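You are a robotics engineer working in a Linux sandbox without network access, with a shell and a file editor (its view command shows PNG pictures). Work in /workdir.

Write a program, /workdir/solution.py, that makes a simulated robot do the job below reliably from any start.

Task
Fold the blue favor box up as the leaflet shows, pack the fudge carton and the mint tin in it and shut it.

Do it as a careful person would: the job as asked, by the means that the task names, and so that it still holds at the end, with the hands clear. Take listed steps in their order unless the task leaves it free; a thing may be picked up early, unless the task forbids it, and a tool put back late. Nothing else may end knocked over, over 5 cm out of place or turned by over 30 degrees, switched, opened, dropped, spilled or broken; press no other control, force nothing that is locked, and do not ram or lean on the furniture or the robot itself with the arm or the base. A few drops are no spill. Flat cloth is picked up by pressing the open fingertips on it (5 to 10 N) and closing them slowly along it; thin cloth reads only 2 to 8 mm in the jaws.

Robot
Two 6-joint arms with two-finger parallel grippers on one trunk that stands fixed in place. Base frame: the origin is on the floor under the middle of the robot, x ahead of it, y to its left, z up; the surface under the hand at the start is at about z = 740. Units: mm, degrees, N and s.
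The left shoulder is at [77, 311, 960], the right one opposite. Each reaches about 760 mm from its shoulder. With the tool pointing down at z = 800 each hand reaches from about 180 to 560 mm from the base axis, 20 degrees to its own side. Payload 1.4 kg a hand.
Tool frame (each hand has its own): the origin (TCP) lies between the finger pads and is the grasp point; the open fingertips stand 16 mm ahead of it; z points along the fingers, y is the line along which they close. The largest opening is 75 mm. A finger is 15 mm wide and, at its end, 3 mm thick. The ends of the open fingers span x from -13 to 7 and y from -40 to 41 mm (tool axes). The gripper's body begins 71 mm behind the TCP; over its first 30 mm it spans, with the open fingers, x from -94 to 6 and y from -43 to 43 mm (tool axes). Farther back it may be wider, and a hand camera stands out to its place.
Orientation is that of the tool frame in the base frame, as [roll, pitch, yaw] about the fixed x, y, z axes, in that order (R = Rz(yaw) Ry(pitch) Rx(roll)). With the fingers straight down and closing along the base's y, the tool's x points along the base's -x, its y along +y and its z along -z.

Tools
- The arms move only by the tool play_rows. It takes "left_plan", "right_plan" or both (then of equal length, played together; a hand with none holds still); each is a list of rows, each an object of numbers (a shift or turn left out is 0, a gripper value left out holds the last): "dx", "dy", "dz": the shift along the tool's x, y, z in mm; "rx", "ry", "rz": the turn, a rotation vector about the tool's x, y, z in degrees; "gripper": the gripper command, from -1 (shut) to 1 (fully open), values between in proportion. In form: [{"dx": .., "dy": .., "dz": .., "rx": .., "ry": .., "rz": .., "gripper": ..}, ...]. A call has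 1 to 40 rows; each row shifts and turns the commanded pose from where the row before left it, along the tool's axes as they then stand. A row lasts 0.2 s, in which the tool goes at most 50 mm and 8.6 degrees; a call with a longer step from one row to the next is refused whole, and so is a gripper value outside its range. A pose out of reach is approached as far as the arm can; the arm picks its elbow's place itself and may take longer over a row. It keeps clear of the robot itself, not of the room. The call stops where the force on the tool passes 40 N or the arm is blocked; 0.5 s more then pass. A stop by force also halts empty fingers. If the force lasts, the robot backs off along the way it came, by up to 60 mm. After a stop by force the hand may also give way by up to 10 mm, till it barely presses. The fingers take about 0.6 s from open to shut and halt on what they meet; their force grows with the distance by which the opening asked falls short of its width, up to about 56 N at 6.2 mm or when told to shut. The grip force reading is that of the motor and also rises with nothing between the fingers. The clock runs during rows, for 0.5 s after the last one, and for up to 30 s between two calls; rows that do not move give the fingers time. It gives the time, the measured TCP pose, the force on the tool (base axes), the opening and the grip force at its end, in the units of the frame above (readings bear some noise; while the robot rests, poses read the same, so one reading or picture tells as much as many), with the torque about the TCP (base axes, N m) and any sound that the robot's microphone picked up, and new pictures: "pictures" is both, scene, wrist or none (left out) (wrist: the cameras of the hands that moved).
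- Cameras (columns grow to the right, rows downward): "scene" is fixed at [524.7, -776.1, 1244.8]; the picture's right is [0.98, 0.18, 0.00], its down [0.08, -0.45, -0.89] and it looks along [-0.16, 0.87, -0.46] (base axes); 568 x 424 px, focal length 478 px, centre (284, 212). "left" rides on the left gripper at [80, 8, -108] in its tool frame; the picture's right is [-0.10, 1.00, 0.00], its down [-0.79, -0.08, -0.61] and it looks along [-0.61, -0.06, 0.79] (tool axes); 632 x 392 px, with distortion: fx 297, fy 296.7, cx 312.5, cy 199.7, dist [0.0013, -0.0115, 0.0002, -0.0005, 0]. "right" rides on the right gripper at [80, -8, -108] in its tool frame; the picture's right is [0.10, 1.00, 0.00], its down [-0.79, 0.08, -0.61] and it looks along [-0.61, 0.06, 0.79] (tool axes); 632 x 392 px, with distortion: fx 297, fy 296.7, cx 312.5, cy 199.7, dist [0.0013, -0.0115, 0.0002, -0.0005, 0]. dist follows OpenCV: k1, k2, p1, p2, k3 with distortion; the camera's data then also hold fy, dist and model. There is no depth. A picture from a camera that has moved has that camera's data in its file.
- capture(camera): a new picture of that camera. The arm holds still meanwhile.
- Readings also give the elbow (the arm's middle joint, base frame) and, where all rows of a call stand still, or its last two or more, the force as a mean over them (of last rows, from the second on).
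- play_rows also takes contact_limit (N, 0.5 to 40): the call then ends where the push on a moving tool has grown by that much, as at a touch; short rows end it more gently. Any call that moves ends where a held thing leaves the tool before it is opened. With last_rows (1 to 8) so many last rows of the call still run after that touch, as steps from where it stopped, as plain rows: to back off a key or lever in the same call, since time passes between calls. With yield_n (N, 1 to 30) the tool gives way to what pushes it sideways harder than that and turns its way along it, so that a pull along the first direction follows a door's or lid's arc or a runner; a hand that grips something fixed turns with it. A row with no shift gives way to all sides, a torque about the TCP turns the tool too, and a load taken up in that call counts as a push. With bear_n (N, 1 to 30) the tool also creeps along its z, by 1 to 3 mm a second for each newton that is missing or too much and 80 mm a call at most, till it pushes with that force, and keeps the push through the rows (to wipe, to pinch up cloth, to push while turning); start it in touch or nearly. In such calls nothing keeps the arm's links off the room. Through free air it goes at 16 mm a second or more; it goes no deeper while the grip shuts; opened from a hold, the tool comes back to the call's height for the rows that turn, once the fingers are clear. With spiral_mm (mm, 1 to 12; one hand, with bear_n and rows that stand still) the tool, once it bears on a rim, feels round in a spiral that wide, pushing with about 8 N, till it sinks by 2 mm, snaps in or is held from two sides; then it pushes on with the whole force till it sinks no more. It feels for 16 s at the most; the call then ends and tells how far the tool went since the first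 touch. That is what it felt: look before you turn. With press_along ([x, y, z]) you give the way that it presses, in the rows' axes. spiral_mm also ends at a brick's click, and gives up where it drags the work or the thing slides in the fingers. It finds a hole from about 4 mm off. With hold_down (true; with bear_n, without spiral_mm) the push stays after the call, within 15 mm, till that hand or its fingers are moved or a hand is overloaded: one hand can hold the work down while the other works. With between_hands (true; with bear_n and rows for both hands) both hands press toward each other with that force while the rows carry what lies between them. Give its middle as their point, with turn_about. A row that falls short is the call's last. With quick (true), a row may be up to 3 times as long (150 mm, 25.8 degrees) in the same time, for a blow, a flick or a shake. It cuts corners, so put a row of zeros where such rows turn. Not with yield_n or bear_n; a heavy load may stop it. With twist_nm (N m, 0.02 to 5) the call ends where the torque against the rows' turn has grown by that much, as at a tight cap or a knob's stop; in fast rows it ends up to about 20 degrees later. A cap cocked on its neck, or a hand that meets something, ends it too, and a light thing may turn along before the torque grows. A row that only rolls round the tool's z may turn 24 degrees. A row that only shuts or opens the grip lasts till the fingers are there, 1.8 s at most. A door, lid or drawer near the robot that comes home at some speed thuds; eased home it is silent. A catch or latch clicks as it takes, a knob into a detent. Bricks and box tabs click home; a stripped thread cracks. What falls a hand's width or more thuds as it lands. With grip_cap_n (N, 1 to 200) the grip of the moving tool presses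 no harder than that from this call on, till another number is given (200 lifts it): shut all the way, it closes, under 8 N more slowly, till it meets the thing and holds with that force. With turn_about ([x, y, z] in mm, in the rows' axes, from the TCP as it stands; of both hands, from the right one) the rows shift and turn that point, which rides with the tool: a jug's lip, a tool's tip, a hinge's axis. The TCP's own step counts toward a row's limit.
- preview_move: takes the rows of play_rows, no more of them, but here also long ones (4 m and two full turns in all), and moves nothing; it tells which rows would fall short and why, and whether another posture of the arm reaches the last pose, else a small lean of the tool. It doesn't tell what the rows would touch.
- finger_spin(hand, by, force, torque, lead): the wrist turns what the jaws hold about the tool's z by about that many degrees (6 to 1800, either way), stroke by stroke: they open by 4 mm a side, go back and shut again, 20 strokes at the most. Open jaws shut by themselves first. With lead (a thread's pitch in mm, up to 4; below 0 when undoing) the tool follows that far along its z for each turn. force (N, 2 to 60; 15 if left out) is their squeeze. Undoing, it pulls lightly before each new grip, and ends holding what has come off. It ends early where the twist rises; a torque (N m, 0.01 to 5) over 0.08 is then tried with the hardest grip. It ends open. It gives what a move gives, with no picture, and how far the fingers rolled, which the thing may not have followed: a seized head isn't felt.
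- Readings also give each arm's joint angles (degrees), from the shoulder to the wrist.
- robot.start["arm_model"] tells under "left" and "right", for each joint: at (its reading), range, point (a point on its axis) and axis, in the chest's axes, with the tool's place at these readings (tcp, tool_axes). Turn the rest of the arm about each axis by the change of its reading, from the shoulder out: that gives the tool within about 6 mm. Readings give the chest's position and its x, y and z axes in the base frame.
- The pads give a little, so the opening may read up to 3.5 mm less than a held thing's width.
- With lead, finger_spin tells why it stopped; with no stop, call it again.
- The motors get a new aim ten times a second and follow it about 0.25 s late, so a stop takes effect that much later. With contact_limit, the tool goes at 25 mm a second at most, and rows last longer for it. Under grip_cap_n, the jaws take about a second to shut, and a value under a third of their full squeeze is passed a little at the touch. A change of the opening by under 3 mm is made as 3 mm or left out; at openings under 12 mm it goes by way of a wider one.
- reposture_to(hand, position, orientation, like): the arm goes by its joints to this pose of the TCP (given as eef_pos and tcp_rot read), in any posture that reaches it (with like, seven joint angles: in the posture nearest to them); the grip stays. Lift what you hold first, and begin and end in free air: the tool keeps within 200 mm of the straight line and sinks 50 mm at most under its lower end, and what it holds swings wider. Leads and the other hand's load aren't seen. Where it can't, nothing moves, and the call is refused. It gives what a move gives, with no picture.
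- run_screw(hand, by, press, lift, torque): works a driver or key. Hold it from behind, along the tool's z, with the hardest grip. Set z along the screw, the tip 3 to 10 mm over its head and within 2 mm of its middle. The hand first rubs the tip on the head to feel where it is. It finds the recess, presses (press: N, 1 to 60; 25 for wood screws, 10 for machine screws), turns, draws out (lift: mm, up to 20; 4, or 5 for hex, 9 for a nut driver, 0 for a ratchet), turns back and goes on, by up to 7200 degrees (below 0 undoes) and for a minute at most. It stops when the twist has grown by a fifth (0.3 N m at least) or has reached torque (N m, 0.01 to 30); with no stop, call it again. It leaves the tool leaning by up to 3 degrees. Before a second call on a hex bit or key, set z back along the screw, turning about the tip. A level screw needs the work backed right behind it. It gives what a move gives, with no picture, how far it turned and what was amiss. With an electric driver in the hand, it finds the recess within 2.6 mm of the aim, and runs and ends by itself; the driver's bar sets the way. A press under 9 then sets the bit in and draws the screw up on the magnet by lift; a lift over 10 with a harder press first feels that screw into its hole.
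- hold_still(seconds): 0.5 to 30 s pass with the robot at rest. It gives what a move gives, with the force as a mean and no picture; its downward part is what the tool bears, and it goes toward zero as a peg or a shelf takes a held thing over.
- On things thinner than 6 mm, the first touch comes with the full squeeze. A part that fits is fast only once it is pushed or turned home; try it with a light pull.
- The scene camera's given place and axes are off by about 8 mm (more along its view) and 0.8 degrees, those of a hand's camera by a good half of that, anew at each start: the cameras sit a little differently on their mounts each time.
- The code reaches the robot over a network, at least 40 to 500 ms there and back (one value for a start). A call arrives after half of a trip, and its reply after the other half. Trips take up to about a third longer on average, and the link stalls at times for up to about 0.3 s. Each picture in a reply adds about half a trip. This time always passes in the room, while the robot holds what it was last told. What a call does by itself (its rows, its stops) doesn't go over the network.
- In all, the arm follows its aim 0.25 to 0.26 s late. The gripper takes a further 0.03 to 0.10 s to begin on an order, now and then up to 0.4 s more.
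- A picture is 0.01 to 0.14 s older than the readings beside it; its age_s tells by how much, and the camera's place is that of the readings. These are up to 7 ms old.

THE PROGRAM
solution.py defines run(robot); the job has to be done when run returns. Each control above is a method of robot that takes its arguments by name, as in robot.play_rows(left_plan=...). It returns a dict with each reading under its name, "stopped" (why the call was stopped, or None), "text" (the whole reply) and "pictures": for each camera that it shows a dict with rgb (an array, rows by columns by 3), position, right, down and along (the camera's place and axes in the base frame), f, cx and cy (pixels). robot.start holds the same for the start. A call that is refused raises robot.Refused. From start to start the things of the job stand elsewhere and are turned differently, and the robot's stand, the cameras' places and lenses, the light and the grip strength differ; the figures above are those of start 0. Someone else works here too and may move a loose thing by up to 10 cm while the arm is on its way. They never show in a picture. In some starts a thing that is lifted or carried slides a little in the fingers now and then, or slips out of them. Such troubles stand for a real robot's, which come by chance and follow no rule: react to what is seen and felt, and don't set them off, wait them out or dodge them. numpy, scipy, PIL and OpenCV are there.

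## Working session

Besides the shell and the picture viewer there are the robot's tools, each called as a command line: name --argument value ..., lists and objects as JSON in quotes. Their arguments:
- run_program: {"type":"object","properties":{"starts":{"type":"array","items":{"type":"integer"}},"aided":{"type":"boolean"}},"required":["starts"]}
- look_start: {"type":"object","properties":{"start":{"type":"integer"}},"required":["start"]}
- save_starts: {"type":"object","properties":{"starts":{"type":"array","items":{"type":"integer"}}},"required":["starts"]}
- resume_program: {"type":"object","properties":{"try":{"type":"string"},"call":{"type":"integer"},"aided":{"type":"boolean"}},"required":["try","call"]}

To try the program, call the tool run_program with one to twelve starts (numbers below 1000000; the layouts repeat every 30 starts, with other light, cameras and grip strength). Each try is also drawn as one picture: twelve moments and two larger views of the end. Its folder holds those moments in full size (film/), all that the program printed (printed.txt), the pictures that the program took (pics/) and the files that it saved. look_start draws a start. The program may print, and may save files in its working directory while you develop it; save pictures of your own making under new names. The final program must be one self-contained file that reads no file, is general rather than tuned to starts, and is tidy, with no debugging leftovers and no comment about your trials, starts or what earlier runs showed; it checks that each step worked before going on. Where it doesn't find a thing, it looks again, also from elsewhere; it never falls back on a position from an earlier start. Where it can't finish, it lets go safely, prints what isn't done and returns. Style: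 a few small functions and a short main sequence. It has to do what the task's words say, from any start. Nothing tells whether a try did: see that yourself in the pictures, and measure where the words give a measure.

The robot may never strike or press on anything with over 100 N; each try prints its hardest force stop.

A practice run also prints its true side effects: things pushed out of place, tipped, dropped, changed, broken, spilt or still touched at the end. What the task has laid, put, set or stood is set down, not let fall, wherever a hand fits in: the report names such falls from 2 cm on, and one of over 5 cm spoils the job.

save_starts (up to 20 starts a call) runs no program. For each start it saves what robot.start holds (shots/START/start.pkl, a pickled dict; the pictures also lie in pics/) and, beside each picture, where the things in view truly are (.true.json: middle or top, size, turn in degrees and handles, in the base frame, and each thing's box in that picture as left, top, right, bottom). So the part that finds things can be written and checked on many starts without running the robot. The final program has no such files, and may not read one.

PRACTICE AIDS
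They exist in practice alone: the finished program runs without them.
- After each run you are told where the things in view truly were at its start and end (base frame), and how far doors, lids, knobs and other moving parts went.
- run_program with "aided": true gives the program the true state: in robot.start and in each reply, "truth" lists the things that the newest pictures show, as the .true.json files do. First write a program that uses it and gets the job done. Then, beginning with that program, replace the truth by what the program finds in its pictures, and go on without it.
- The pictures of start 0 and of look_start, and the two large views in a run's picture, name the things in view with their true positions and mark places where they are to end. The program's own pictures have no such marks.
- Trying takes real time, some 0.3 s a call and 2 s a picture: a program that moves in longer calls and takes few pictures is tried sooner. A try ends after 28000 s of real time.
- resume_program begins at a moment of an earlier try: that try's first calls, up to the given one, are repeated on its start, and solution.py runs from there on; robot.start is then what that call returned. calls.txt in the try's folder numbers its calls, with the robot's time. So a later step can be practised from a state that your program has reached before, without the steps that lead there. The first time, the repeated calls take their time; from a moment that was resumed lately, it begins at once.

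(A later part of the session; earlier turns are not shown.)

```bash
cd /workdir && cat src/a_base.py src/b_card.py src/c_arm.py
```

```text
"""Folds the blue favor box, packs the fudge carton and the mint tin in it and shuts it.

Units are mm, degrees and N. The card is followed with the hand cameras, whose pictures also
calibrate the arms. Folded card springs back, so each crease is bent well past its angle and held.
"""
import re
from collections import Counter, namedtuple
from contextlib import suppress
from functools import partial
from itertools import product

import cv2
import numpy as np
from scipy.ndimage import binary_fill_holes, map_coordinates
from scipy.spatial.transform import Rotation

X, Y, Z = np.eye(3)
ZERO = np.zeros(3)
DOWN = np.diag([-1., 1, -1])  # the tool's axes with the fingers straight down
TIP = np.array([0, 0, 16.])  # between the fingertips, in tool axes
TABLE = 740.
SIDES = {'left': 1, 'right': -1}


class Failed(Exception):
    """A step did not go as it should."""


# ---------------------------------------------------------------- geometry

def cos(angle):
    return np.cos(np.radians(angle))


def sin(angle):
    return np.sin(np.radians(angle))


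def wrap(angle, period=360):
    return (angle + period / 2) % period - period / 2


def heading(vector):
    return np.degrees(np.arctan2(vector[1], vector[0]))


def unit(vectors):
    return vectors / (np.linalg.norm(vectors, axis=-1, keepdims=True) + 1e-12)


def rot(axis, angle):
    x, y, z = axis
    cross = np.array([[0, -z, y], [z, 0, -x], [-y, x, 0]])
    return np.eye(3) + sin(angle) * cross + (1 - cos(angle)) * cross @ cross


def turned(vector):
    return rot(unit(vector), np.linalg.norm(vector))


def rotvec(matrix):
    return Rotation.from_matrix(matrix).as_rotvec(degrees=True)


def between(start, end, count):
    return np.linspace(start, end, count + 1)[1:]


# ---------------------------------------------------------------- the card

def across(u0, u1, v0, v1=None):
    return [(u0, -v0), (u1, -(v1 or v0)), (u1, v1 or v0), (u0, v0)]


# Each panel's parent and outline on the flat blank: u runs from the base's middle toward the front
# wall, v along that wall. The edge from the last corner to the first is the panel's hinge.
OUTLINES = {
    'base': (None, across(-61.5, 61.5, 86.5)),
    'front wall': ('base', across(61.5, 112.75, 86.5)),
    'wall top': ('front wall', across(112.75, 119.6, 83)),
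    'inner wall': ('wall top', across(119.6, 168, 82.5)),
    'back wall': ('base', across(-61.5, -112.5, 86)),
    'lid': ('back wall', across(-112.5, -225.6, 82)),
    'lid flap': ('lid', across(-225.6, -270, 79, 66)),
    **{f'{side} {name}': (parent.format(side), [(u, -sign * v) for u, v in corners])
       for side, sign in SIDES.items() for name, parent, corners in (
           ('side', 'base', [(-58, 86.5), (-58, 137.8), (58, 137.8), (58, 86.5)]),
           ('front ear', '{} side', [(58, 88.5), (118, 88.5), (118, 126), (100, 136), (58, 136)]),
           ('back ear', '{} side', [(-58, 88.5), (-116, 88.5), (-116, 126), (-98, 136), (-58, 136)]),
           ('lid wing', 'lid', [(-115, 82), (-126, 100), (-145, 116), (-168, 126.5), (-203, 126.5), (-219, 82)]),
           ('tab', 'inner wall', [(160, 32), (171, 32), (171, 65), (160, 65)]))}}
NAMES = list(OUTLINES)


class Card:
    """The blank as hinged slabs, 3 mm thick, with sample points on their rims and faces."""

    def __init__(self):
        self.planes = np.tile([0, 0, 1, 1.5], (len(NAMES), 8, 1))
        self.planes[:, 1, 2] = -1
        self.corners = [np.c_[corners, np.zeros(len(corners))] for _, corners in OUTLINES.values()]
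        edges = []
        for i, ends in enumerate(self.corners):
            for k, (a, b) in enumerate(zip(np.roll(ends, 1, 0), ends), 2):
                out = unit(np.cross(b - a, Z))
                out *= np.sign(out @ (a - ends.mean(0)))
                self.planes[i, k] = *out, out @ a
                edges.append((i, k, a, b, out))
        self.hinges = [(a, np.cross(Z, out)) for _, k, a, _, out in edges if k == 2]
        self.blue, rims = np.ones((len(NAMES), 8), bool), []
        for i, k, a, b, out in edges:
            self.blue[i, k] = self.covers((a + b) / 2 + out).any()  # cut edges show the brown core
            slit = not self.blue[i, k] and self.covers((a + b) / 2 + 4 * out).any()
            count = 0 if slit else int(np.linalg.norm(b - a) / 7)
            rims += [(i, *(a + (b - a) * (j + .5) / count + z * Z), *unit(b - a))
                     for j in range(count) for z in (-1.5, 1.5)]
        self.rims = np.array(rims)
        self.faces = np.array([(i, u, v, 0.) for u in range(-262, 172, 14) for v in range(-132, 133, 22)
                               for i in np.flatnonzero(self.covers([u, v, 0], 4))])

    def carried(self, name):
        """The numbers of a panel and of all that hang on it."""
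        return sum((self.carried(child) for child in NAMES if OUTLINES[child][0] == name), [NAMES.index(name)])

    def covers(self, point, margin=0):
        return (self.planes[..., :3] @ point + margin * (self.planes[..., 2] == 0) <= self.planes[..., 3]).all(1)

    def places(self, pose, angles):
        """Every panel's turn and shift, for the box's x, y and heading and its hinge angles."""
        turns, shifts = [rot(Z, pose[2])], [np.array([pose[0], pose[1], TABLE + 1.5])]
        for name, (point, axis), angle in list(zip(NAMES, self.hinges, angles))[1:]:
            parent = NAMES.index(OUTLINES[name][0])
            turns.append(turns[parent] @ rot(axis, angle))
            shifts.append(shifts[parent] + (turns[parent] - turns[-1]) @ point)
        return np.array(turns), np.array(shifts)

    @staticmethod
    def put(samples, places):
        panel = samples[:, 0].astype(int)
        return np.einsum('nij,nj->ni', places[0][panel], samples[:, 1:4]) + places[1][panel]

    def cast(self, eye, rays, places):
        """How far each ray goes to the card, and whether it meets blue there."""
        normals = self.planes[..., :3] @ places[0].transpose(0, 2, 1)
        room = self.planes[..., 3] - np.einsum('pkj,pj->pk', normals, eye - places[1])
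        slope = (rays @ normals.reshape(-1, 3).T).reshape(len(rays), *room.shape) + 1e-12
        reach = room / slope
        entries = np.where(slope < 0, reach, 0)
        depth = entries.max(2)
        depth[(depth >= np.where(slope > 0, reach, np.inf).min(2))] = np.inf
        ray, panel = np.arange(len(rays)), depth.argmin(1)
        depth = depth[ray, panel]
        return depth, self.blue[panel, entries[ray, panel].argmax(1)] & np.isfinite(depth)


CARD = Card()


# ---------------------------------------------------------------- the arms

# A waypoint: a point of the tool, the tool's axes, the force to push with, the jaws' opening.
Way = namedtuple('Way', 'point axes force opening', defaults=(ZERO, None))


class Arm:
    """One arm's kinematics. Its commands lead the soft joints by their friction and their give."""
    STIFFNESS = np.radians([80, 80, 80, 10, 10, 10])  # N m per degree
    FRICTION = np.array([.35, 1.5, .9, 1.5, 1.2, .8])  # degrees by which each joint trails
    SAG = np.array([0, 0, .1, -.5, 0, 0])
    BACKLASH = np.array([.15, .06, .03, .08, .08, .06])

    def __init__(self, start, side):
        model, joints = start['arm_model'][side], [0, 1, 3, 4, 5, 6]
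        chest, chest_axes = np.array(start['chest position']), np.array(start['chest axes'])
        self.side, self.sign = side, SIDES[side]
        self.home, self.range = np.array(model['at'])[joints], np.array(model['range'])[joints]
        self.pivots = np.array(model['point'])[joints] @ chest_axes + chest
        self.axes = unit(np.array(model['axis'])[joints] @ chest_axes)
        self.tcp = np.array(model['tcp']) @ chest_axes + chest
        self.tool = Rotation.from_matrix((np.array(model['tool_axes']) @ chest_axes).T).as_matrix()
        self.errors, self.lag, self.way = np.zeros(12), np.zeros((2, 6)), np.zeros(6)
        self.point, self.opening = TIP, 75
        rgb = start['pictures'][side]['rgb'].astype(float)
        wood = rgb[(rgb[..., 0] > 1.15 * rgb[..., 2]) & (rgb[..., 0] > 70)]
        self.gains = [165, 140, 105] / np.median(wood, 0)  # the table gives the camera's white balance
        self.read(start)
        self.restart()
        self.sent = self.reading

    def read(self, reply):
        self.joints = np.delete(reply[self.side + '_joint angles'], 2)
        self.width = reply[self.side + '_width']
        axes = Rotation.from_euler('xyz', reply[self.side + '_tcp_rot'], degrees=True).as_matrix()
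        self.reading = np.array(reply[self.side + '_eef_pos']), axes

    def restart(self):
        """Takes up the waypoints from where the arm is."""
        self.goal = Way(*self.pose())
        self.wanted, self.anchor, self.command = (self.joints.copy() for _ in range(3))

    def chain(self, joints, errors=np.zeros(12)):
        """The TCP, the tool's axes and each joint's pivot and axis, given the joints' and the foot's errors."""
        turn, pivots, axes = turned(errors[9:]), [], []
        shift = errors[6:9] + self.pivots[0] - turn @ self.pivots[0]
        for pivot, axis, angle in zip(self.pivots, self.axes, joints + errors[:6] - self.home):
            pivots.append(turn @ pivot + shift)
            axes.append(turn @ axis)
            turn = turn @ rot(axis, angle)
            shift = pivots[-1] - turn @ pivot
        return turn @ self.tcp + shift, turn @ self.tool, np.array(pivots), np.array(axes)

    def pose(self):
        tcp, tool = self.chain(self.joints - self.BACKLASH * self.way, self.errors)[:2]
        return tcp + tool @ self.point, tool

    def use(self, point):
        """Waypoints refer to this point of the tool from now on."""
        self.goal = self.goal._replace(point=self.goal.point + self.goal.axes @ (point - self.point))
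        self.point = np.array(point, float)

    def solve(self, way, joints):
        """The joint readings nearest to these that reach the waypoint, and the miss."""
        low, high = self.range[:, 0] + [5, 5, 12, 4, 4, 3], self.range[:, 1] - 4
        for _ in range(40):
            tcp, tool, pivots, axes = self.chain(joints - self.BACKLASH * self.way, self.errors)
            miss = np.r_[(way.point - way.axes @ self.point - tcp) / 200, np.radians(rotvec(way.axes @ tool.T))]
            if np.linalg.norm(miss) < 2e-4:
                break
            jacobian = np.c_[np.cross(axes, tcp - pivots) / 200, axes].T
            step = jacobian.T @ np.linalg.solve(jacobian @ jacobian.T + 1e-3 * np.eye(6), miss)
            joints = np.clip(joints + np.degrees(step) / max(1, 2 * np.abs(step).max()), low, high)
        return joints, 200 * np.linalg.norm(miss)

    def margin(self, way):
        """How many degrees the joints keep from their limits at a waypoint."""
        bearing = heading(way.point - self.pivots[0])
        roll = np.clip(self.sign * wrap(heading(-way.axes[:, 0]) - bearing), -110, 110)
        joints, miss = self.solve(way, np.array([-self.sign * bearing, 45, 80, 60, 90, roll]))
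        return min(*(joints - self.range[:, 0]), *(self.range[:, 1] - joints), joints[2] - 20) - miss

    def eased(self, way):
        """The waypoint, with the fingers leaning outward if it is hard to reach."""
        axis = unit(np.cross(way.point - self.pivots[0], Z))
        leaning = (way._replace(axes=rot(axis, lean) @ way.axes) for lean in range(0, 29, 4))
        return next((way for way in leaning if self.margin(way) > 10), way)

    def lead(self):
        friction = self.FRICTION.copy()
        friction[1] = .35 + .0037 * np.hypot(*(self.goal.point - self.pivots[0])[:2])
        return self.SAG + friction * self.way + np.where(self.way > 0, self.lag[1], self.lag[0])

    def count(self, way, speed, turn):
        """The number of rows to a waypoint; the table is met slowly."""
        shift = way.point - self.goal.point
        return int(np.ceil(max(1, np.linalg.norm(shift) / speed, -shift[2] / 4 * (way.point[2] < TABLE + 8),
                               np.linalg.norm(rotvec(self.goal.axes.T @ way.axes)) / turn,
                               np.linalg.norm(way.force - self.goal.force) / 3)))

    def advance(self, way, share):
        """Takes the goal a share of the way on; gives the joint command and the opening."""
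        point, axes, force, _ = self.goal
        self.goal = Way(point + (way.point - point) * share, axes @ turned(rotvec(axes.T @ way.axes) * share),
                        force + (way.force - force) * share)
        self.wanted, miss = self.solve(self.goal, self.wanted)
        if miss > 8:
            raise Failed(f'the {self.side} hand cannot reach {self.goal.point.round()}')
        moved = np.abs(self.wanted - self.anchor) > .12
        self.way[moved], self.anchor[moved] = np.sign(self.wanted - self.anchor)[moved], self.wanted[moved]
        tcp, tool, pivots, axes = self.chain(self.wanted)
        torques = np.cross(axes, tcp + tool @ self.point - pivots) @ self.goal.force / 1000
        self.command = self.wanted + self.lead() + torques / self.STIFFNESS
        if way.opening is None:
            return self.command, None
        self.opening += (way.opening - self.opening) * share
        return self.command, self.opening

    def nudge(self):
        """Learns from where the joints came to rest in free air, and commands what is missing."""
        miss, before = self.wanted - self.joints, self.lead()
        used = (self.way > 0).astype(int), np.arange(6)
        self.lag[used] = np.clip(self.lag[used] + miss, -self.FRICTION, self.FRICTION)
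        short = np.abs(miss) > [.15, .15, .15, .3, .3, .6]
        self.way[short], self.anchor = np.sign(miss[short]), self.wanted.copy()
        self.command = self.command + np.where(short, self.lead() - before, 0)
        return self.command, None

    def rows(self, command, opening):
        """The rows that take the commanded pose to that of these joint angles."""
        point, axes = self.sent
        self.sent = self.chain(np.clip(command, self.range[:, 0] + 1, self.range[:, 1] - 1))[:2]
        shift, turn = self.sent[0] - point, rotvec(axes.T @ self.sent[1])
        count = int(np.ceil(max(1, np.linalg.norm(shift) / 49, np.linalg.norm(turn) / 8.5)))
        steps = [np.r_[shift @ axes @ turned(turn * i / count), turn] / count for i in range(count)]
        rows = [dict(zip(('dx', 'dy', 'dz', 'rx', 'ry', 'rz'), step.tolist())) for step in steps]
        if opening is not None:
            rows[-1]['gripper'] = float(np.clip(opening / 37.5 - 1, -1, 1))
        return rows
```

```bash
cd /workdir && cat src/g_fold.py src/i_main.py
```

```text
# ---------------------------------------------------------------- folding

def polar(angle, radius):
    """A point of a panel that stands at an angle on the frame's hinge."""
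    return radius * np.array([0, -cos(angle), sin(angle)])


def normal(angle):
    return np.array([0, sin(angle), cos(angle)])


def lean(angle):
    return rot(Z, 7) @ rot(X, angle) @ rot(Y, 3)


def hold(rig, frame, x, y, pitch=-5):
    """The holder pins the card to the table with its shut fingers, leaning away from the worker."""
    holder, away = frame.holder, rot(X, -35) @ rot(Y, pitch)
    rig.hover({holder: [frame([x, y, 110], away, opening=0), frame([x, y, 65], away)],
               frame.worker: [frame([0, -110, 120], lean(12), opening=75)]})
    rig.move({holder: [frame([x, y, 20], away)]}, rest=0)
    rig.move({holder: [frame([x, y, 4], away), frame([x, y, 4], away, -14 * Z)]}, speed=8)


def meet(rig, frame, width, push, height=0):
    """Slides the outer fingertip, so high over the table, up to a panel's edge; gives the table's height as felt."""
    worker, upright = frame.worker, lean(9)
    worker.use(frame.mirror * [-2, -28, 16])
    rig.hover({worker: [frame([0, -width - 15, z], upright, opening=56) for z in (45 + height, 30 + height)]})
    rig.move({worker: [frame([0, -width - 15, 15], upright), frame([0, -width - 15, 0], upright, -7 * Z)]}, speed=10)
    table = frame.where(worker)[2]
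    if height:
        rig.move({worker: [frame([0, -width - 15, table + height], upright)]}, speed=5, rest=0)
    for down in [0] if height else [5, 3, 1]:  # a fingertip that clings to the table is eased
        slide = [frame([0, 2 - width, table + height], upright, [0, push * share, -down]) for share in (.6, 1, 1, 1)]
        rig.move({worker: slide}, speed=5)
        if frame.where(worker)[1] > -width - 1:
            break
    return table


def lift(rig, frame, width, drop, top, stance):
    """Follows a panel's edge, which sticks to the pad, up its arc; drop is the edge's height over the fingertip.

    For each angle, stance gives the finger's lean and the forces along and across the panel."""
    worker, aim = frame.worker, frame.where(frame.worker)
    for _ in range(20):
        point = frame.where(worker) * [0, 1, 1]
        angle = heading([-point[1], point[2] + drop])
        if np.linalg.norm(point + drop * Z) < .65 * width or angle > top + 25:
            break
        if angle > top - 3:
            return
        ahead = min(top, angle + 700 / width)
        lag = np.clip((aim - point) @ normal(angle), -10, 25)
        aim = point + polar(ahead, width) - polar(angle, width) + lag * normal(ahead)
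        tilt, along, across = stance(ahead)
        rig.move({worker: [frame(aim, lean(tilt), across * normal(ahead) - polar(ahead, along))]}, speed=6, rest=0)
    raise Failed('the panel slipped off the finger')


def nip(rig, frame, width, top, stance):
    """Lifts a flat panel by the friction of a pad on its edge, far enough for it to stay off the table."""
    worker = frame.worker
    lift(rig, frame, width, -meet(rig, frame, width, 8), top, stance)
    rig.wait(2)
    away = Way(worker.goal.point + frame.place()[1] @ polar(top, 4), worker.goal.axes)
    rig.move({worker: [away, frame([0, -width - 20, 35], lean(9))]}, speed=10, rest=0)


def reach_under(rig, frame, width, rest, top, push, force):
    """Raises a panel that stands at the angle rest to the angle top; gives the table's height as felt."""
    drop = min(width * sin(rest), 14)
    table = meet(rig, frame, width * cos(rest), np.interp(rest, [25, 70], [6, 1]), width * sin(rest) - drop)
    lift(rig, frame, width, drop - table, top, lambda angle: (4, np.interp(angle, [25, 70], [push, 0]), force))
    return table


def overbend(rig, frame, width, table, top, moment):
    """Bends a steep panel over to the angle top, holds it there and eases off."""
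    worker, hinge, angle, more, down = frame.worker, (table + 3) * Z, 65, 0, 0
    worker.use(frame.mirror * [-2, -22, 16])
    for _ in range(16):
        aim = min(top, angle + 30)
        reach, tilt = width - np.interp(aim, [110, 150], [13, 10]), np.interp(aim, [60, 150], [4, 28])
        force = normal(aim) * (moment / reach + more) - down * Z
        rig.move({worker: [frame(hinge + polar(aim, reach), lean(tilt), force, 44)]}, speed=5, rest=3 * int(aim == top))
        _, y, z = frame.where(worker) - hinge
        angle = heading([-y, z]) % 360
        if angle > top - 1.5:
            break
        if aim > 135:
            down += min(2.5, .4 + .1 * (aim - angle))
        else:
            more += max(0, .06 * (aim - angle - 8))
    rig.wait(8)
    back = [frame(polar(angle, width - 10), lean(20)) for angle in np.linspace(top, 55, 5)]
    rig.move({worker: back + [frame([0, -width, 90], lean(20))]}, speed=10)


def crease(rig, name, hinge, inward, width, pin, top, moment):
    """Folds up a panel that lies on the table; one that fell just short before is bent farther."""
    frame = Frame(rig, hinge, inward)
    hold(rig, frame, *pin)
    rest = rig.sight[name]
    if rest > .45 * top:
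        rig.extra[name] += max(3, top - (rest + 3) / .6)
    if rest < 8:
        nip(rig, frame, width, 36, lambda angle: (9 - .35 * angle, 8, moment / width))
        rest = rig.sight[name] = 13
    table = reach_under(rig, frame, width, rest, 72, 6, moment / width)
    overbend(rig, frame, width, table, top + rig.extra[name], moment)
    rig.withdraw([frame.holder])
    rig.sight[name] = .6 * top


def fold_side(rig, side):
    crease(rig, f'{side} side', (0, -86.5 * SIDES[side]), (0, SIDES[side]), 51.3, (0, 100), 152, 130)
    rig.sight[f'{side} front ear'] = rig.sight[f'{side} back ear'] = -12  # the base bends them back a little


def fold_wing(rig, side):
    crease(rig, f'{side} lid wing', (-182, -82 * SIDES[side]), (0, SIDES[side]), 44.5, (8, 92, 12), 152, 90)


def fold_flap(rig):
    crease(rig, 'lid flap', (-225.6, 0), (1, 0), 44.4, (-28, 72), 90, 120)


def fold_ear(rig, side, end):
    """Grips an ear of a raised side and turns it in."""
    frame, name, start = Frame(rig, (0, 0), (-1, 0)), f'{side} {end} ear', rig.sight[f'{side} {end} ear']
    worker, far, back = frame.worker, SIDES[side] * frame.mirror[1] * -1, 1 if end == 'back' else -1

    def along(angle):
        return np.array([-far * sin(angle), back * cos(angle), 0])

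    def at(angle, up=0, opening=None):
        point = [87.5 * far, 58 * back, 31 + up] + (43 + 3 * far) * along(angle)
        return frame(point, rot(Z, wrap(heading(along(75)), 180) + far * back * (max(angle, 25) - 75)), ZERO, opening)
    hold(rig, frame, 0, 200 if end == 'back' else 90)
    rig.hover({worker: [at(start, 74, 64), at(start, 39)]})
    rig.move({worker: [at(start)]}, speed=10, fix=1)
    rig.move({worker: [at(max(start, 25), -2, 0)]}, speed=4, rest=3)
    if worker.width < 1:
        raise Failed(f'the {name} is not between the fingers')
    rig.move({worker: [at(angle) for angle in between(max(start, 25), 150, 10)]}, speed=8)
    rig.wait(8)
    rig.move({worker: [at(angle) for angle in between(150, 90, 4)]}, speed=8)
    rig.move({worker: [at(88, 1, 30)]}, rest=3)
    rig.withdraw(rig.arms)
    rig.sight[name] = 88


def on_inner_wall(front, top, reach):
    """A point so far beyond the front wall's upper edge, for these angles of that wall and of what follows it."""
    return 1.5 * Z + polar(front, 51.25) + polar(front + top, reach)


def lift_front(rig, frame, flat):
    """Lifts the front wall, with the wall top and the inner wall, far enough to stay off the table."""
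    width = 106.5
    if flat:
        nip(rig, frame, width, 30, lambda angle: (9 - .8 * angle, 9, 1.5))
        rig.sight['wall top'] = 15
    reach_under(rig, frame, width, 7, 75, 3, 1.5)
    rig.move({frame.worker: [frame(polar(50, width), lean(10)), frame([0, -125, 100], lean(20))]}, speed=12, rest=0)
    rig.withdraw([frame.holder])
    rig.sight['front wall'], rig.sight['wall top'] = 30, 25


def finger(frame, point, tilt, opening, force=ZERO, side=1):
    """The worker's inner fingertip, or with side -1 its outer one, is at the point."""
    return frame(point - side * rot(X, tilt) @ Y * opening / 2, rot(X, tilt), force, opening)


def sweep_front(rig, frame):
    """The back of the inner finger stands the front wall up and lays the inner wall over the ears."""
    def behind(front, rest):
        angle = front + rest
        point = on_inner_wall(front, rest, 38) - max(1.5, 25.5 - .3 * angle) * normal(angle)
        return finger(frame, point, np.interp(angle, [90, 180], [25, 5]), 56, 2 * normal((front + angle) / 2))
    worker = frame.worker
    rig.hover({worker: [finger(frame, [0, -120, z], 25, 56) for z in (100, 34)]})
    for angles in (*np.linspace((22, 16), (50, 70), 5), (70, 72), (88, 72)):
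        rig.move({worker: [behind(*angles)]}, speed=6, rest=0)
    rig.move({worker: [finger(frame, 52.75 * Z + polar(a, 40) - 1.5 * normal(a), 45 - a / 4.5, 56, 4 * normal(a))
                       for a in (170, 180)]}, speed=6)


def prop_front(rig, frame, front):
    """The outer finger stands up a front wall whose inner wall is bent over already.

    The pad clings to the wall's edge on the way up, so it takes a new hold lower down."""
    def outer(point, force=ZERO, tilt=50, opening=75):
        return finger(frame, point, tilt, opening, force, -1)
    worker, start = frame.worker, max(front - 8, 3)
    rig.hover({worker: [outer(polar(start, 42) + polar(40, 75) - 6 * Y)]})
    for first in start, 42:
        rig.move({worker: [outer(polar(first, 42) - 14 * Y + 2 * Z)]}, speed=8, fix=1)
        rig.move({worker: [outer(polar(angle, 42) - 2 * Y + 2 * Z, 2.5 * normal(angle))
                           for angle in np.linspace(first, 90, 6)]}, speed=5, rest=3)
    rig.move({worker: [outer([0, -1, 42], 3 * Y, 50, 48), outer([0, -1, 42], [0, 3, -3], 16, 44)]}, speed=5, turn=4)


def roll_front(rig, frame):
    """The fingers straddle the front wall and the inner wall, and turn that one down."""
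    for a in (15, 30, 45):
        point = 52.75 * Z + 6.85 * Y + polar(180 + a, 36) - 1.5 * normal(180 + a)
        way = finger(frame, point, max(0, 5 - a / 6), point[1] + 1.5 + max(0, 10 - a / 3), [0, .8, -5 * cos(a)])
        rig.move({frame.worker: [way]}, speed=4, rest=2)
        if a > 15 and abs(frame.lag(frame.worker)[1]) > 10:
            raise Failed('the walls are not between the fingers')


def lock_front(rig, frame):
    """Pinches both walls together at their foot, where the tabs drag on the floor, and presses the tabs home."""
    worker, rig.clicks = frame.worker, 0

    def pinch(height, opening, down):
        way = frame([0, max(3.5, opening / 2 - 2), height], force=[0, .8, -down], opening=opening)
        rig.move({worker: [way]}, speed=3, rest=3)
    for _ in range(3):
        pinch(5, 32, 4)
        pinch(7, 0, -1)
        if worker.width < 12:
            break
    for _ in range(3):
        pinch(7, 13, 0)
        pinch(28, 13, -2)
        pinch(26, 0, 0)
        rig.grip(worker, 0, grip_cap_n=10)
        for force in 10, 16, 22:
            pinch(20, 0, force)
        pinch(18, 0, 0)
        rig.grip(worker, 13, grip_cap_n=200)
        if rig.clicks > 1:
            break
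    rig.grip(worker, 40)


def fold_front(rig):
    frame, sight = Frame(rig, (61.5, 0), (-1, 0)), rig.sight
    front, rest = sight['front wall'], sight['wall top'] + sight['inner wall']
    _, y, z = on_inner_wall(front, rest, 55)
    hold(rig, frame, 0, 82)
    if y < -60 and z < 35:
        return lift_front(rig, frame, z < 10)
    if rest > 60:
        prop_front(rig, frame, front)
    else:
        sweep_front(rig, frame)
    roll_front(rig, frame)
    lock_front(rig, frame)
    rig.withdraw(rig.arms, 120)
    sight['front wall'], sight['wall top'], sight['inner wall'] = (90, 84, 96) if rig.clicks else (50, 50, 55)


# ---------------------------------------------------------------- the job

# Stations: the box's x, y and heading that give both hands room for a step, if the table's edge is near and if far.
FOR_SIDES = (455, 0, 0), (470, 0, 0)
FOR_ENDS = (345, 80, 90), (400, 140, 90)
FOR_WINGS = (482, 0, 0), (530, 0, 0)
FOR_LID = (362, 35, 98), (405, 35, 98)


def folding(stations, least, action, *arguments):
    """A step that works on the card until the pictures show its hinges at these least angles."""
    def step(rig):
        rig.survey(least)
        if all(rig.sight[name] >= angle for name, angle in least.items()):
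            return True
        bring(rig, stations)
        action(rig, *arguments)
    return 'fold the ' + ', '.join(least), step


STEPS = [
    ('find the blank', calibrate),
    *[(f'set the {name} aside', partial(set_aside, name=name)) for name in LABELS],
    *[folding(FOR_SIDES, {f'{side} side': 82}, fold_side, side) for side in SIDES],
    *[folding(FOR_ENDS, {f'{side} front ear': 80}, fold_ear, side, 'front') for side in SIDES],
    folding(FOR_ENDS, {'front wall': 84, 'wall top': 40, 'inner wall': 40}, fold_front),
    *[folding(FOR_ENDS, {f'{side} back ear': 78}, fold_ear, side, 'back') for side in SIDES],
    *[folding(FOR_WINGS, {f'{side} lid wing': 87}, fold_wing, side) for side in SIDES],
    folding(FOR_LID, {'lid flap': 42}, fold_flap),
    folding(FOR_LID, {'back wall': 24}, raise_back),
    *[(f'pack the {name}', partial(pack, name=name)) for name in LABELS],
    folding(FOR_LID, {'back wall': 80, 'lid': 78, 'lid flap': 0}, shut)]


def attempt(rig, what, step, tries=9):
    """Repeats a step until it finds its aim met; after trouble the hands let go and back off."""
    for _ in range(tries):
        try:
            if step(rig):
                return True
        except (Failed, rig.robot.Refused) as trouble:
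            print(f'Trouble while trying to {what}: {trouble}')
            rig.recover()
    return False


def run(robot):
    rig = Rig(robot)
    for done, (what, step) in enumerate(STEPS):
        if not attempt(rig, what, step):
            rig.recover()
            print('Not done: ' + '; '.join(what for what, _ in STEPS[done:]))
            return
    print('The box is folded, packed and shut.')
```

```bash
cd /workdir && cat src/e_rig.py src/f_prep.py
```

```text
# ---------------------------------------------------------------- the robot

# The left hand's x, y, height, heading and pitch for looking over the table.
LOOKOUTS = (385, 150, 180, -70, -5), (330, 340, 160, 0, 8), (430, 330, 160, 0, -5), (460, 190, 150, 10, -20)
MORE_LOOKOUTS = ((370, 250, 170, 0, 0), (270, 330, 170, 0, 10), (310, 250, 170, 0, 8), (510, 250, 190, 0, -16),
                 (270, 330, 170, 40, 0), (370, 410, 170, -70, -16))


class Rig:
    """Moves both arms through waypoints and keeps the estimate of the box up to date."""

    def __init__(self, robot):
        self.robot, self.sight, self.clicks = robot, Sight(), 0
        self.places, self.extra = {}, Counter()  # where the things were last seen; how much farther creases are bent
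        self.left, self.right = self.arms = [Arm(robot.start, side) for side in SIDES]

    def take(self, reply):
        for arm in self.arms:
            arm.read(reply)
        self.clicks += sum(line.count('click') for line in reply['text'].splitlines() if 'heard' in line)
        return reply

    def play(self, ticks, **options):
        """Plays ticks, each of which gives some arms a joint command and an opening."""
        arms, done = {arm for tick in ticks for arm in tick}, 0
        while done < len(ticks):
            plans, origins = {arm: [] for arm in arms}, []
            while done < len(ticks) and len(origins) < 32:
                for arm, order in ticks[done].items():
                    plans[arm] += arm.rows(*order)
                origins += [done] * max(1, max(map(len, plans.values())) - len(origins))
                for rows in plans.values():
                    rows += [{'dx': 0.} for _ in range(len(origins) - len(rows))]
                done += 1
            reply = self.take(self.robot.play_rows(**{a.side + '_plan': p for a, p in plans.items()}, **options))
            stop = reply['stopped'] or ''
            halted = [arm for arm in self.arms if stop or f'{arm.side} hand out of reach' in reply['text']]
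            for arm in halted:
                arm.sent = arm.reading  # the robot goes on from the measured pose
            if 'left the tool' in stop:  # the caller checks what it holds; the rest is played again
                row = re.search(r'row (\d+)', stop)
                done, arms = origins[min(int(row[1]), len(origins)) - 1 if row else -1], self.arms
                for arm in arms:
                    ticks[done][arm] = next((t[arm] for t in ticks[done::-1] if arm in t), (arm.command, None))
            elif halted:
                raise Failed(stop or 'a hand could not follow its path')

    def move(self, paths, speed=20, turn=6, rest=1, fix=0):
        """Takes each arm through its waypoints at so many mm and degrees a row; fix trims the end."""
        ticks = []
        for stage in range(max(map(len, paths.values()))):
            ways = {arm: path[stage] for arm, path in paths.items() if stage < len(path)}
            count = max(arm.count(way, speed, turn) for arm, way in ways.items())
            ticks += [{arm: arm.advance(way, 1 / left) for arm, way in ways.items()} for left in range(count, 0, -1)]
        self.play(ticks + [{} for _ in range(rest)])
        for _ in range(fix):
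            self.play([{arm: arm.nudge() for arm in paths}, {}])

    def travel(self, paths, **options):
        paths = {arm: [arm.eased(way) for way in path] for arm, path in paths.items()}
        self.move(paths, **{'speed': 40, 'turn': 8, 'rest': 0, **options})

    def grip(self, arm, opening, **options):
        arm.opening = opening
        self.play([{arm: (arm.command, opening)}, {}, {}], **options)

    def wait(self, seconds):
        self.take(self.robot.hold_still(seconds=seconds))

    def views(self, arms):
        still = {arm.side + '_plan': [{'dx': 0.}] for arm in arms}
        pictures = self.take(self.robot.play_rows(**still, pictures='wrist'))['pictures']
        views = [View(pictures[arm.side], arm) for arm in arms]
        self.sight.arrange(self.sight.state, views)
        return views

    def learn(self, views, moved, folded=(), least=.55):
        seen = self.sight.observe(views, moved, folded, least)
        for arm in self.arms:
            arm.errors = self.sight.errors(self.sight.state, arm)[:12]
        return seen

    def hover(self, paths, least=.4):
        """Goes near the card and corrects, by a close look, where the hands stand to it."""
        self.travel(paths, rest=1)
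        before = self.sight.state[:3].copy()
        if not self.learn(self.views(list(paths)), 2, (), least) or np.abs(self.sight.state[:3] - before).max() > 12:
            raise Failed('the box is not where it was')

    def withdraw(self, arms, height=110):
        """Stops pushing, draws the fingers back along their length and lifts them."""
        paths = {}
        for arm in arms:
            point, axes = arm.goal[:2]
            back = point - axes[:, 2] * np.clip(TABLE + height - point[2], 0, 50)
            top = arm.eased(Way(np.r_[back[:2], max(back[2], TABLE + height)], axes))
            paths[arm] = [Way(point, axes), Way(back, axes), top]
        self.move(paths, speed=15, rest=0)

    def make_room(self, arm):
        """Parks the other hand."""
        self.travel({other: [Way(np.array([300, other.sign * 330, TABLE + 150]), DOWN)]
                     for other in self.arms if other is not arm})

    def overlook(self, x, y, z, swing, pitch, middle=0):
        """Takes both hands above the table, as mirror images about y = middle, and gives their pictures."""
        for arm in self.arms:
            arm.use(TIP)
        self.travel({arm: [Way(np.array([x, middle + arm.sign * y, TABLE + z]),
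                               rot(Z, arm.sign * swing) @ rot(Y, pitch) @ DOWN)]
                     for arm in self.arms}, rest=1)
        return self.views(self.arms)

    def survey(self, folded=()):
        """Finds the box's place and the named hinges' angles from above."""
        first = [*folded, 'base'][0]
        faces = CARD.faces[np.isin(CARD.faces[:, 0], CARD.carried(first))]
        for place in LOOKOUTS[1:]:
            middle = CARD.put(faces, self.sight.arrange(self.sight.state, []))[:, 1].mean()
            views = self.overlook(*LOOKOUTS[0], middle.clip(-130, 130))
            if self.learn(views, 15, folded) and self.sight.doubt(first) < 4:
                return
            more = self.overlook(*place)
            if self.learn(views + more, 15, folded):
                return
            self.learn(more, 15)
        raise Failed('the box is not to be seen')

    def recover(self):
        """Sets down what is held, lets go, backs away and gives both arms a known commanded pose again."""
        for arm in self.arms:
            arm.restart()
            with suppress(Failed, self.robot.Refused):
                if arm.opening == 0 and arm.width > 15:
                    self.move({arm: [Way(np.r_[arm.goal.point[:2], TABLE + 6], arm.goal.axes)]}, speed=8)
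            with suppress(Failed, self.robot.Refused):
                self.grip(arm, min(arm.width + 12, 75), grip_cap_n=200)
        for arm in self.arms:
            with suppress(Failed, self.robot.Refused):
                self.withdraw([arm], 160)
        for arm in self.arms:
            point, axes = arm.reading
            angles = Rotation.from_matrix(axes).as_euler('xyz', degrees=True)
            with suppress(self.robot.Refused):
                self.take(self.robot.reposture_to(hand=arm.side, position=point.tolist(), orientation=angles.tolist(),
                                                  like=np.insert(arm.joints, 2, 0).tolist()))
            arm.restart()
            arm.sent = point, axes


class Frame:
    """Axes on the box: x along a hinge, away from the robot, y inward, z up.

    The hand on the outer side is the worker, the other the holder; the left hand works in a mirror image."""

    def __init__(self, rig, origin, inward):
        self.sight, self.origin, self.inward = rig.sight, np.r_[origin, 0], np.r_[inward, 0]
        mirror = 1 if (rot(Z, self.sight.state[2]) @ self.inward)[1] > 0 else -1
        self.mirror, (self.holder, self.worker) = np.array([1, mirror, 1]), rig.arms[::mirror]

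    def place(self):
        x, y, turn = self.sight.state[:3]
        inward = rot(Z, turn) @ self.inward
        return [x, y, TABLE] + rot(Z, turn) @ self.origin, np.c_[np.cross(inward, Z) * self.mirror[1], inward, Z]

    def __call__(self, point, turn=np.eye(3), force=ZERO, opening=None):
        origin, axes = self.place()
        return Way(origin + axes @ point, axes @ turn @ DOWN * self.mirror, axes @ force, opening)

    def where(self, arm):
        origin, axes = self.place()
        return (arm.pose()[0] - origin) @ axes

    def lag(self, arm):
        return (arm.goal.point - arm.pose()[0]) @ self.place()[1]


def lifted(way, height, opening=None):
    return Way(way.point + height * Z, way.axes, ZERO, opening)


# ---------------------------------------------------------------- finding and moving things

def table_bounds(views):
    """The x of the table's near edge, and how far the table reaches to the right and to the left."""
    grid = np.stack(np.meshgrid(np.arange(150., 560, 5), np.arange(-520, 521, 5), [TABLE]), -1)[:, :, 0]
    wood = np.any([view.sample(view.cover, view.project(grid), order=0) < 0 for view in views], 0)
    x, y = grid[0, wood.sum(0) > 30, 0], grid[wood.sum(1) > 15, 0, 1]
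    return x.min(), {'right': -y.min(), 'left': y.max()}


def calibrate(rig):
    """Finds the table and the flat blank, and by it and the fingertips the errors of the arms and their cameras."""
    for arm in rig.arms:
        rig.grip(arm, 75)
    pairs = [rig.overlook(*place) for place in LOOKOUTS]
    for views in zip(*pairs):
        rig.sight.sight_fingers(views)
    views = sorted(sum(pairs, []), key=lambda view: -np.sum(view.blue[:200] > .3))
    seen = [view.arm for view in views if rig.learn([view], 0)]
    if any(arm not in seen for arm in rig.arms):
        raise Failed('the blank is not to be seen')
    rig.sight.arrange(rig.sight.state, views)
    rig.edge, rig.ends = table_bounds(views)
    return True


def locate(rig, name):
    """The x, y and heading of the carton or the tin; the other one's label must not be taken for it."""
    others, best = [place for other, place in rig.places.items() if other != name], (0,)
    for lookout in LOOKOUTS + MORE_LOOKOUTS:
        found = [view.find(name) for view in rig.overlook(*lookout)]
        best = max([best] + [seen for seen in found if all(np.hypot(*(place - seen[1:])[:2]) > 32 for place in others)])
        if best[0] > 5:
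            break
    if best[0] < 2:
        raise Failed(f'the {name} is not to be seen')
    rig.places[name] = np.array(best[1:])
    return rig.places[name]


def grasp_at(arm, name, place):
    """The most upright grasp of a thing that the arm reaches; the fingertips rest on the table."""
    outward = unit(np.r_[place[:2] - arm.pivots[0][:2], 0])
    along = place[2] if name == 'fudge carton' else heading(outward)
    along = heading(outward) + wrap(along - heading(outward), 180)
    for lean in range(0, 41, 4):
        axes = rot(np.cross(outward, Z), lean) @ rot(Z, along) @ DOWN
        way = Way(np.r_[place[:2], TABLE + 9] + axes[:, 2] * (8 - 18 * abs(axes[2, 1])), axes, -3 * Z)
        if min(arm.margin(way), arm.margin(lifted(way, 70))) > 5:
            return way
    raise Failed(f'the {name} is out of reach')


def draw_near(rig, arm, way):
    """Slides a thing toward the shoulder under the shut fingertips; gives its shift."""
    inward = unit((arm.pivots[0] - way.point) * [1, 1, 0])
    top = Way(np.r_[way.point[:2], TABLE + 18] - 5 * inward, way.axes, -4 * Z)
    rig.move({arm: [lifted(top, 25, 0)]}, speed=12, rest=3, fix=1)
    rig.move({arm: [top, Way(top.point + 45 * inward, top.axes, top.force + 2 * inward)]}, speed=6)
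    rig.withdraw([arm], 70)
    return 45 * inward


def pick(rig, name, place):
    """Takes a thing by its sides, after a close look; gives the arm that holds it."""
    arm = rig.left if place[1] > 0 else rig.right
    rig.make_room(arm)
    for _ in range(6):
        rig.travel({arm: [lifted(grasp_at(arm, name, place), 70, 75)]}, rest=1)
        votes, *seen = rig.views([arm])[0].find(name)
        if not votes:
            break
        shift, place = np.hypot(*(seen - place)[:2]), np.array(seen)
        way = grasp_at(arm, name, place)
        if shift < 15 and abs(way.axes[2, 1]) > sin(17):  # the outer finger would pass over it
            place += draw_near(rig, arm, way)
        elif shift < 15:
            rig.move({arm: [lifted(way, 30, LABELS[name][1] + 25)]}, speed=12, fix=1)
            rig.move({arm: [lifted(way, 2), way]})
            if arm.pose()[0][2] < way.point[2] + 9:  # else a fingertip stands on the thing
                rig.grip(arm, 0, grip_cap_n=22)
                check_held(arm, name)
                return arm
    raise Failed(f'the {name} is not where it was')


def check_held(arm, name):
    if abs(arm.width - LABELS[name][1]) > 6:
        raise Failed(f'the {name} is not in the {arm.side} hand')


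def carry_thing(rig, arm, name, path):
    for way in path:
        rig.travel({arm: [way]}, speed=20)
        check_held(arm, name)


def set_down(rig, arm, name, way):
    """Sets the held thing down, allowing for where it sits in the fingers, and lets go."""
    view = rig.views([arm])[0]
    tip = view.tcp + view.tool @ TIP
    votes, x, y, _ = view.find(name, tip[2] + 18)
    off = np.array([x - tip[0], y - tip[1], 0]) @ view.tool[:, 0]
    way = way._replace(point=way.point - way.axes[:, 0] * (off if votes > 1 and abs(off) < 25 else 0))
    rig.move({arm: [Way(np.r_[way.point[:2], arm.goal.point[2]], way.axes), lifted(way, 8)]}, speed=10, fix=1)
    rig.move({arm: [way._replace(force=-3 * Z)]}, speed=5)
    rig.grip(arm, arm.width + 12, grip_cap_n=200)
    rig.withdraw([arm])


def set_aside(rig, name):
    """Moves a thing to a bare spot of the table beyond the room that the folding needs."""
    place = locate(rig, name)
    side = int(place[1] < 0)
    farthest = rig.ends[rig.arms[side].side] - 45
    if abs(place[1]) > min(385, farthest - 30) and np.hypot(place[0] - 60, abs(place[1]) - 300) < 465:
        return True
    view = rig.overlook(*LOOKOUTS[1])[side]
    patch = np.stack(np.meshgrid(np.arange(-60, 61, 10), np.arange(-45, 46, 10), [0]), -1)
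    spots = [np.array([x, min(y, farthest) * view.arm.sign, TABLE + 1])
             for y in (415, 440) for x in (380, 330, 430, 290)]
    spot = max(spots, key=lambda spot: round(np.mean(view.sample(view.cover, view.project(spot + patch)) < 0), 1))
    arm = pick(rig, name, place)
    carry_thing(rig, arm, name, [lifted(arm.goal, 18), Way(spot + 18 * Z, DOWN)])
    set_down(rig, arm, name, Way(spot, DOWN))


def off_station(rig, station):
    """How far the box has to be shifted and turned to stand at a station."""
    shift, turn = np.r_[station[:2] - rig.sight.state[:2], 0], wrap(station[2] - rig.sight.state[2])
    return shift, turn


def drag(rig, station):
    """Slides the flat blank toward a station under the fingertips: with one hand, or with both to turn it."""
    (x, y, now), turn = rig.sight.state[:3], off_station(rig, station)[1]
    middle = np.array([x, y, TABLE + 3]) - 50 * rot(Z, now) @ X
    shift = np.r_[station[:2], TABLE + 3] - 50 * rot(Z, station[2]) @ X - middle
    if np.linalg.norm(shift) > 45:
        turn, spots = 0, {rig.left if middle[1] > 0 else rig.right: ZERO}
        rig.make_room(*spots)
    else:
        turn = np.clip(turn, -50, 50)
        spots = {arm: 30 * rot(Z, now) @ X + arm.sign * 100 * rot(Z, -turn / 2) @ Y for arm in rig.arms}
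    paths = {}
    for arm, spot in spots.items():
        points = np.array([middle + shift * k + rot(Z, turn * k) @ spot for k in np.linspace(0, 1, 7)])
        pulls = 4.5 * unit(np.gradient(points, axis=0)) - 6 * Z
        axes = rot(X, -25 * arm.sign) @ rot(Y, np.interp(points[:, 0].min(), [270, 370], [12, -12])) @ DOWN
        paths[arm] = [Way(points[0], axes), Way(points[0], axes, -6 * Z)] + [
            Way(point, axes, pull) for point, pull in zip(points[1:], pulls[1:])] + [Way(points[-1], axes, -6 * Z)]
    rig.hover({arm: [lifted(path[0], 40, 0)] for arm, path in paths.items()})
    rig.move(paths, speed=10)
    rig.withdraw(paths, 60)
    rig.sight.state[:3] = *(middle + shift + 50 * rot(Z, now + turn) @ X)[:2], now + turn


def carry(rig, station):
    """Slides the box toward a station by a side, or by the front once the lid is up, as far as one grip allows."""
    (x, y, now), (shift, turn), choices = rig.sight.state[:3], off_station(rig, station), []
    grips = list(product([u * X + v * Y for u in (0, -30) for v in (89, -89)], (0, 180)))
    if rig.sight['back wall'] > 15:
        grips = list(product([58 * X], (90, -90)))
    for arm, (spot, swing), pitch in product(rig.arms, grips, (0, 22, -22)):
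        path, least, tool = [], np.inf, rot(Z, swing) @ rot(Y, pitch) @ DOWN
        for k in np.linspace(0, 1, 9):
            axes = rot(Z, now + turn * k)
            way = Way([x, y, TABLE + 30] + shift * k + axes @ spot, axes @ tool)
            margin = arm.margin(lifted(way, 50))
            if margin < 6:
                break
            path, least = path + [way], min(least, margin)
        choices.append((len(path) > 1 and not pitch, len(path), least, arm, path))
    _, count, _, arm, path = max(choices, key=lambda choice: choice[:3])
    if count < 2:
        raise Failed('the box is out of reach')
    rig.make_room(arm)
    rig.hover({arm: [lifted(path[0], 120, 50), lifted(path[0], 50)]})
    rig.move({arm: path[:1]}, speed=10, fix=1)
    rig.grip(arm, 0)
    rig.move({arm: path}, speed=10, turn=4, fix=1)
    rig.grip(arm, 50)
    rig.withdraw([arm], 80)
    rig.sight.state[:3] += np.r_[shift[:2], turn] * (count - 1) / 8


def bring(rig, stations):
    """Gets the box to the station that suits the next step and keeps it well on the table."""
    station = np.array([np.interp(rig.edge, [280, 345], pair) for pair in zip(*stations)])
    for _ in range(16):
        shift, turn = off_station(rig, station)
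        if np.linalg.norm(shift) < (28 if rig.sight['back wall'] > 15 else 16) and abs(turn) < 6:
            return
        flat = min(rig.sight[f'{side} side'] for side in SIDES) < 65
        (drag if flat else carry)(rig, station)
        rig.survey()
    raise Failed('the box does not come to its place')
```

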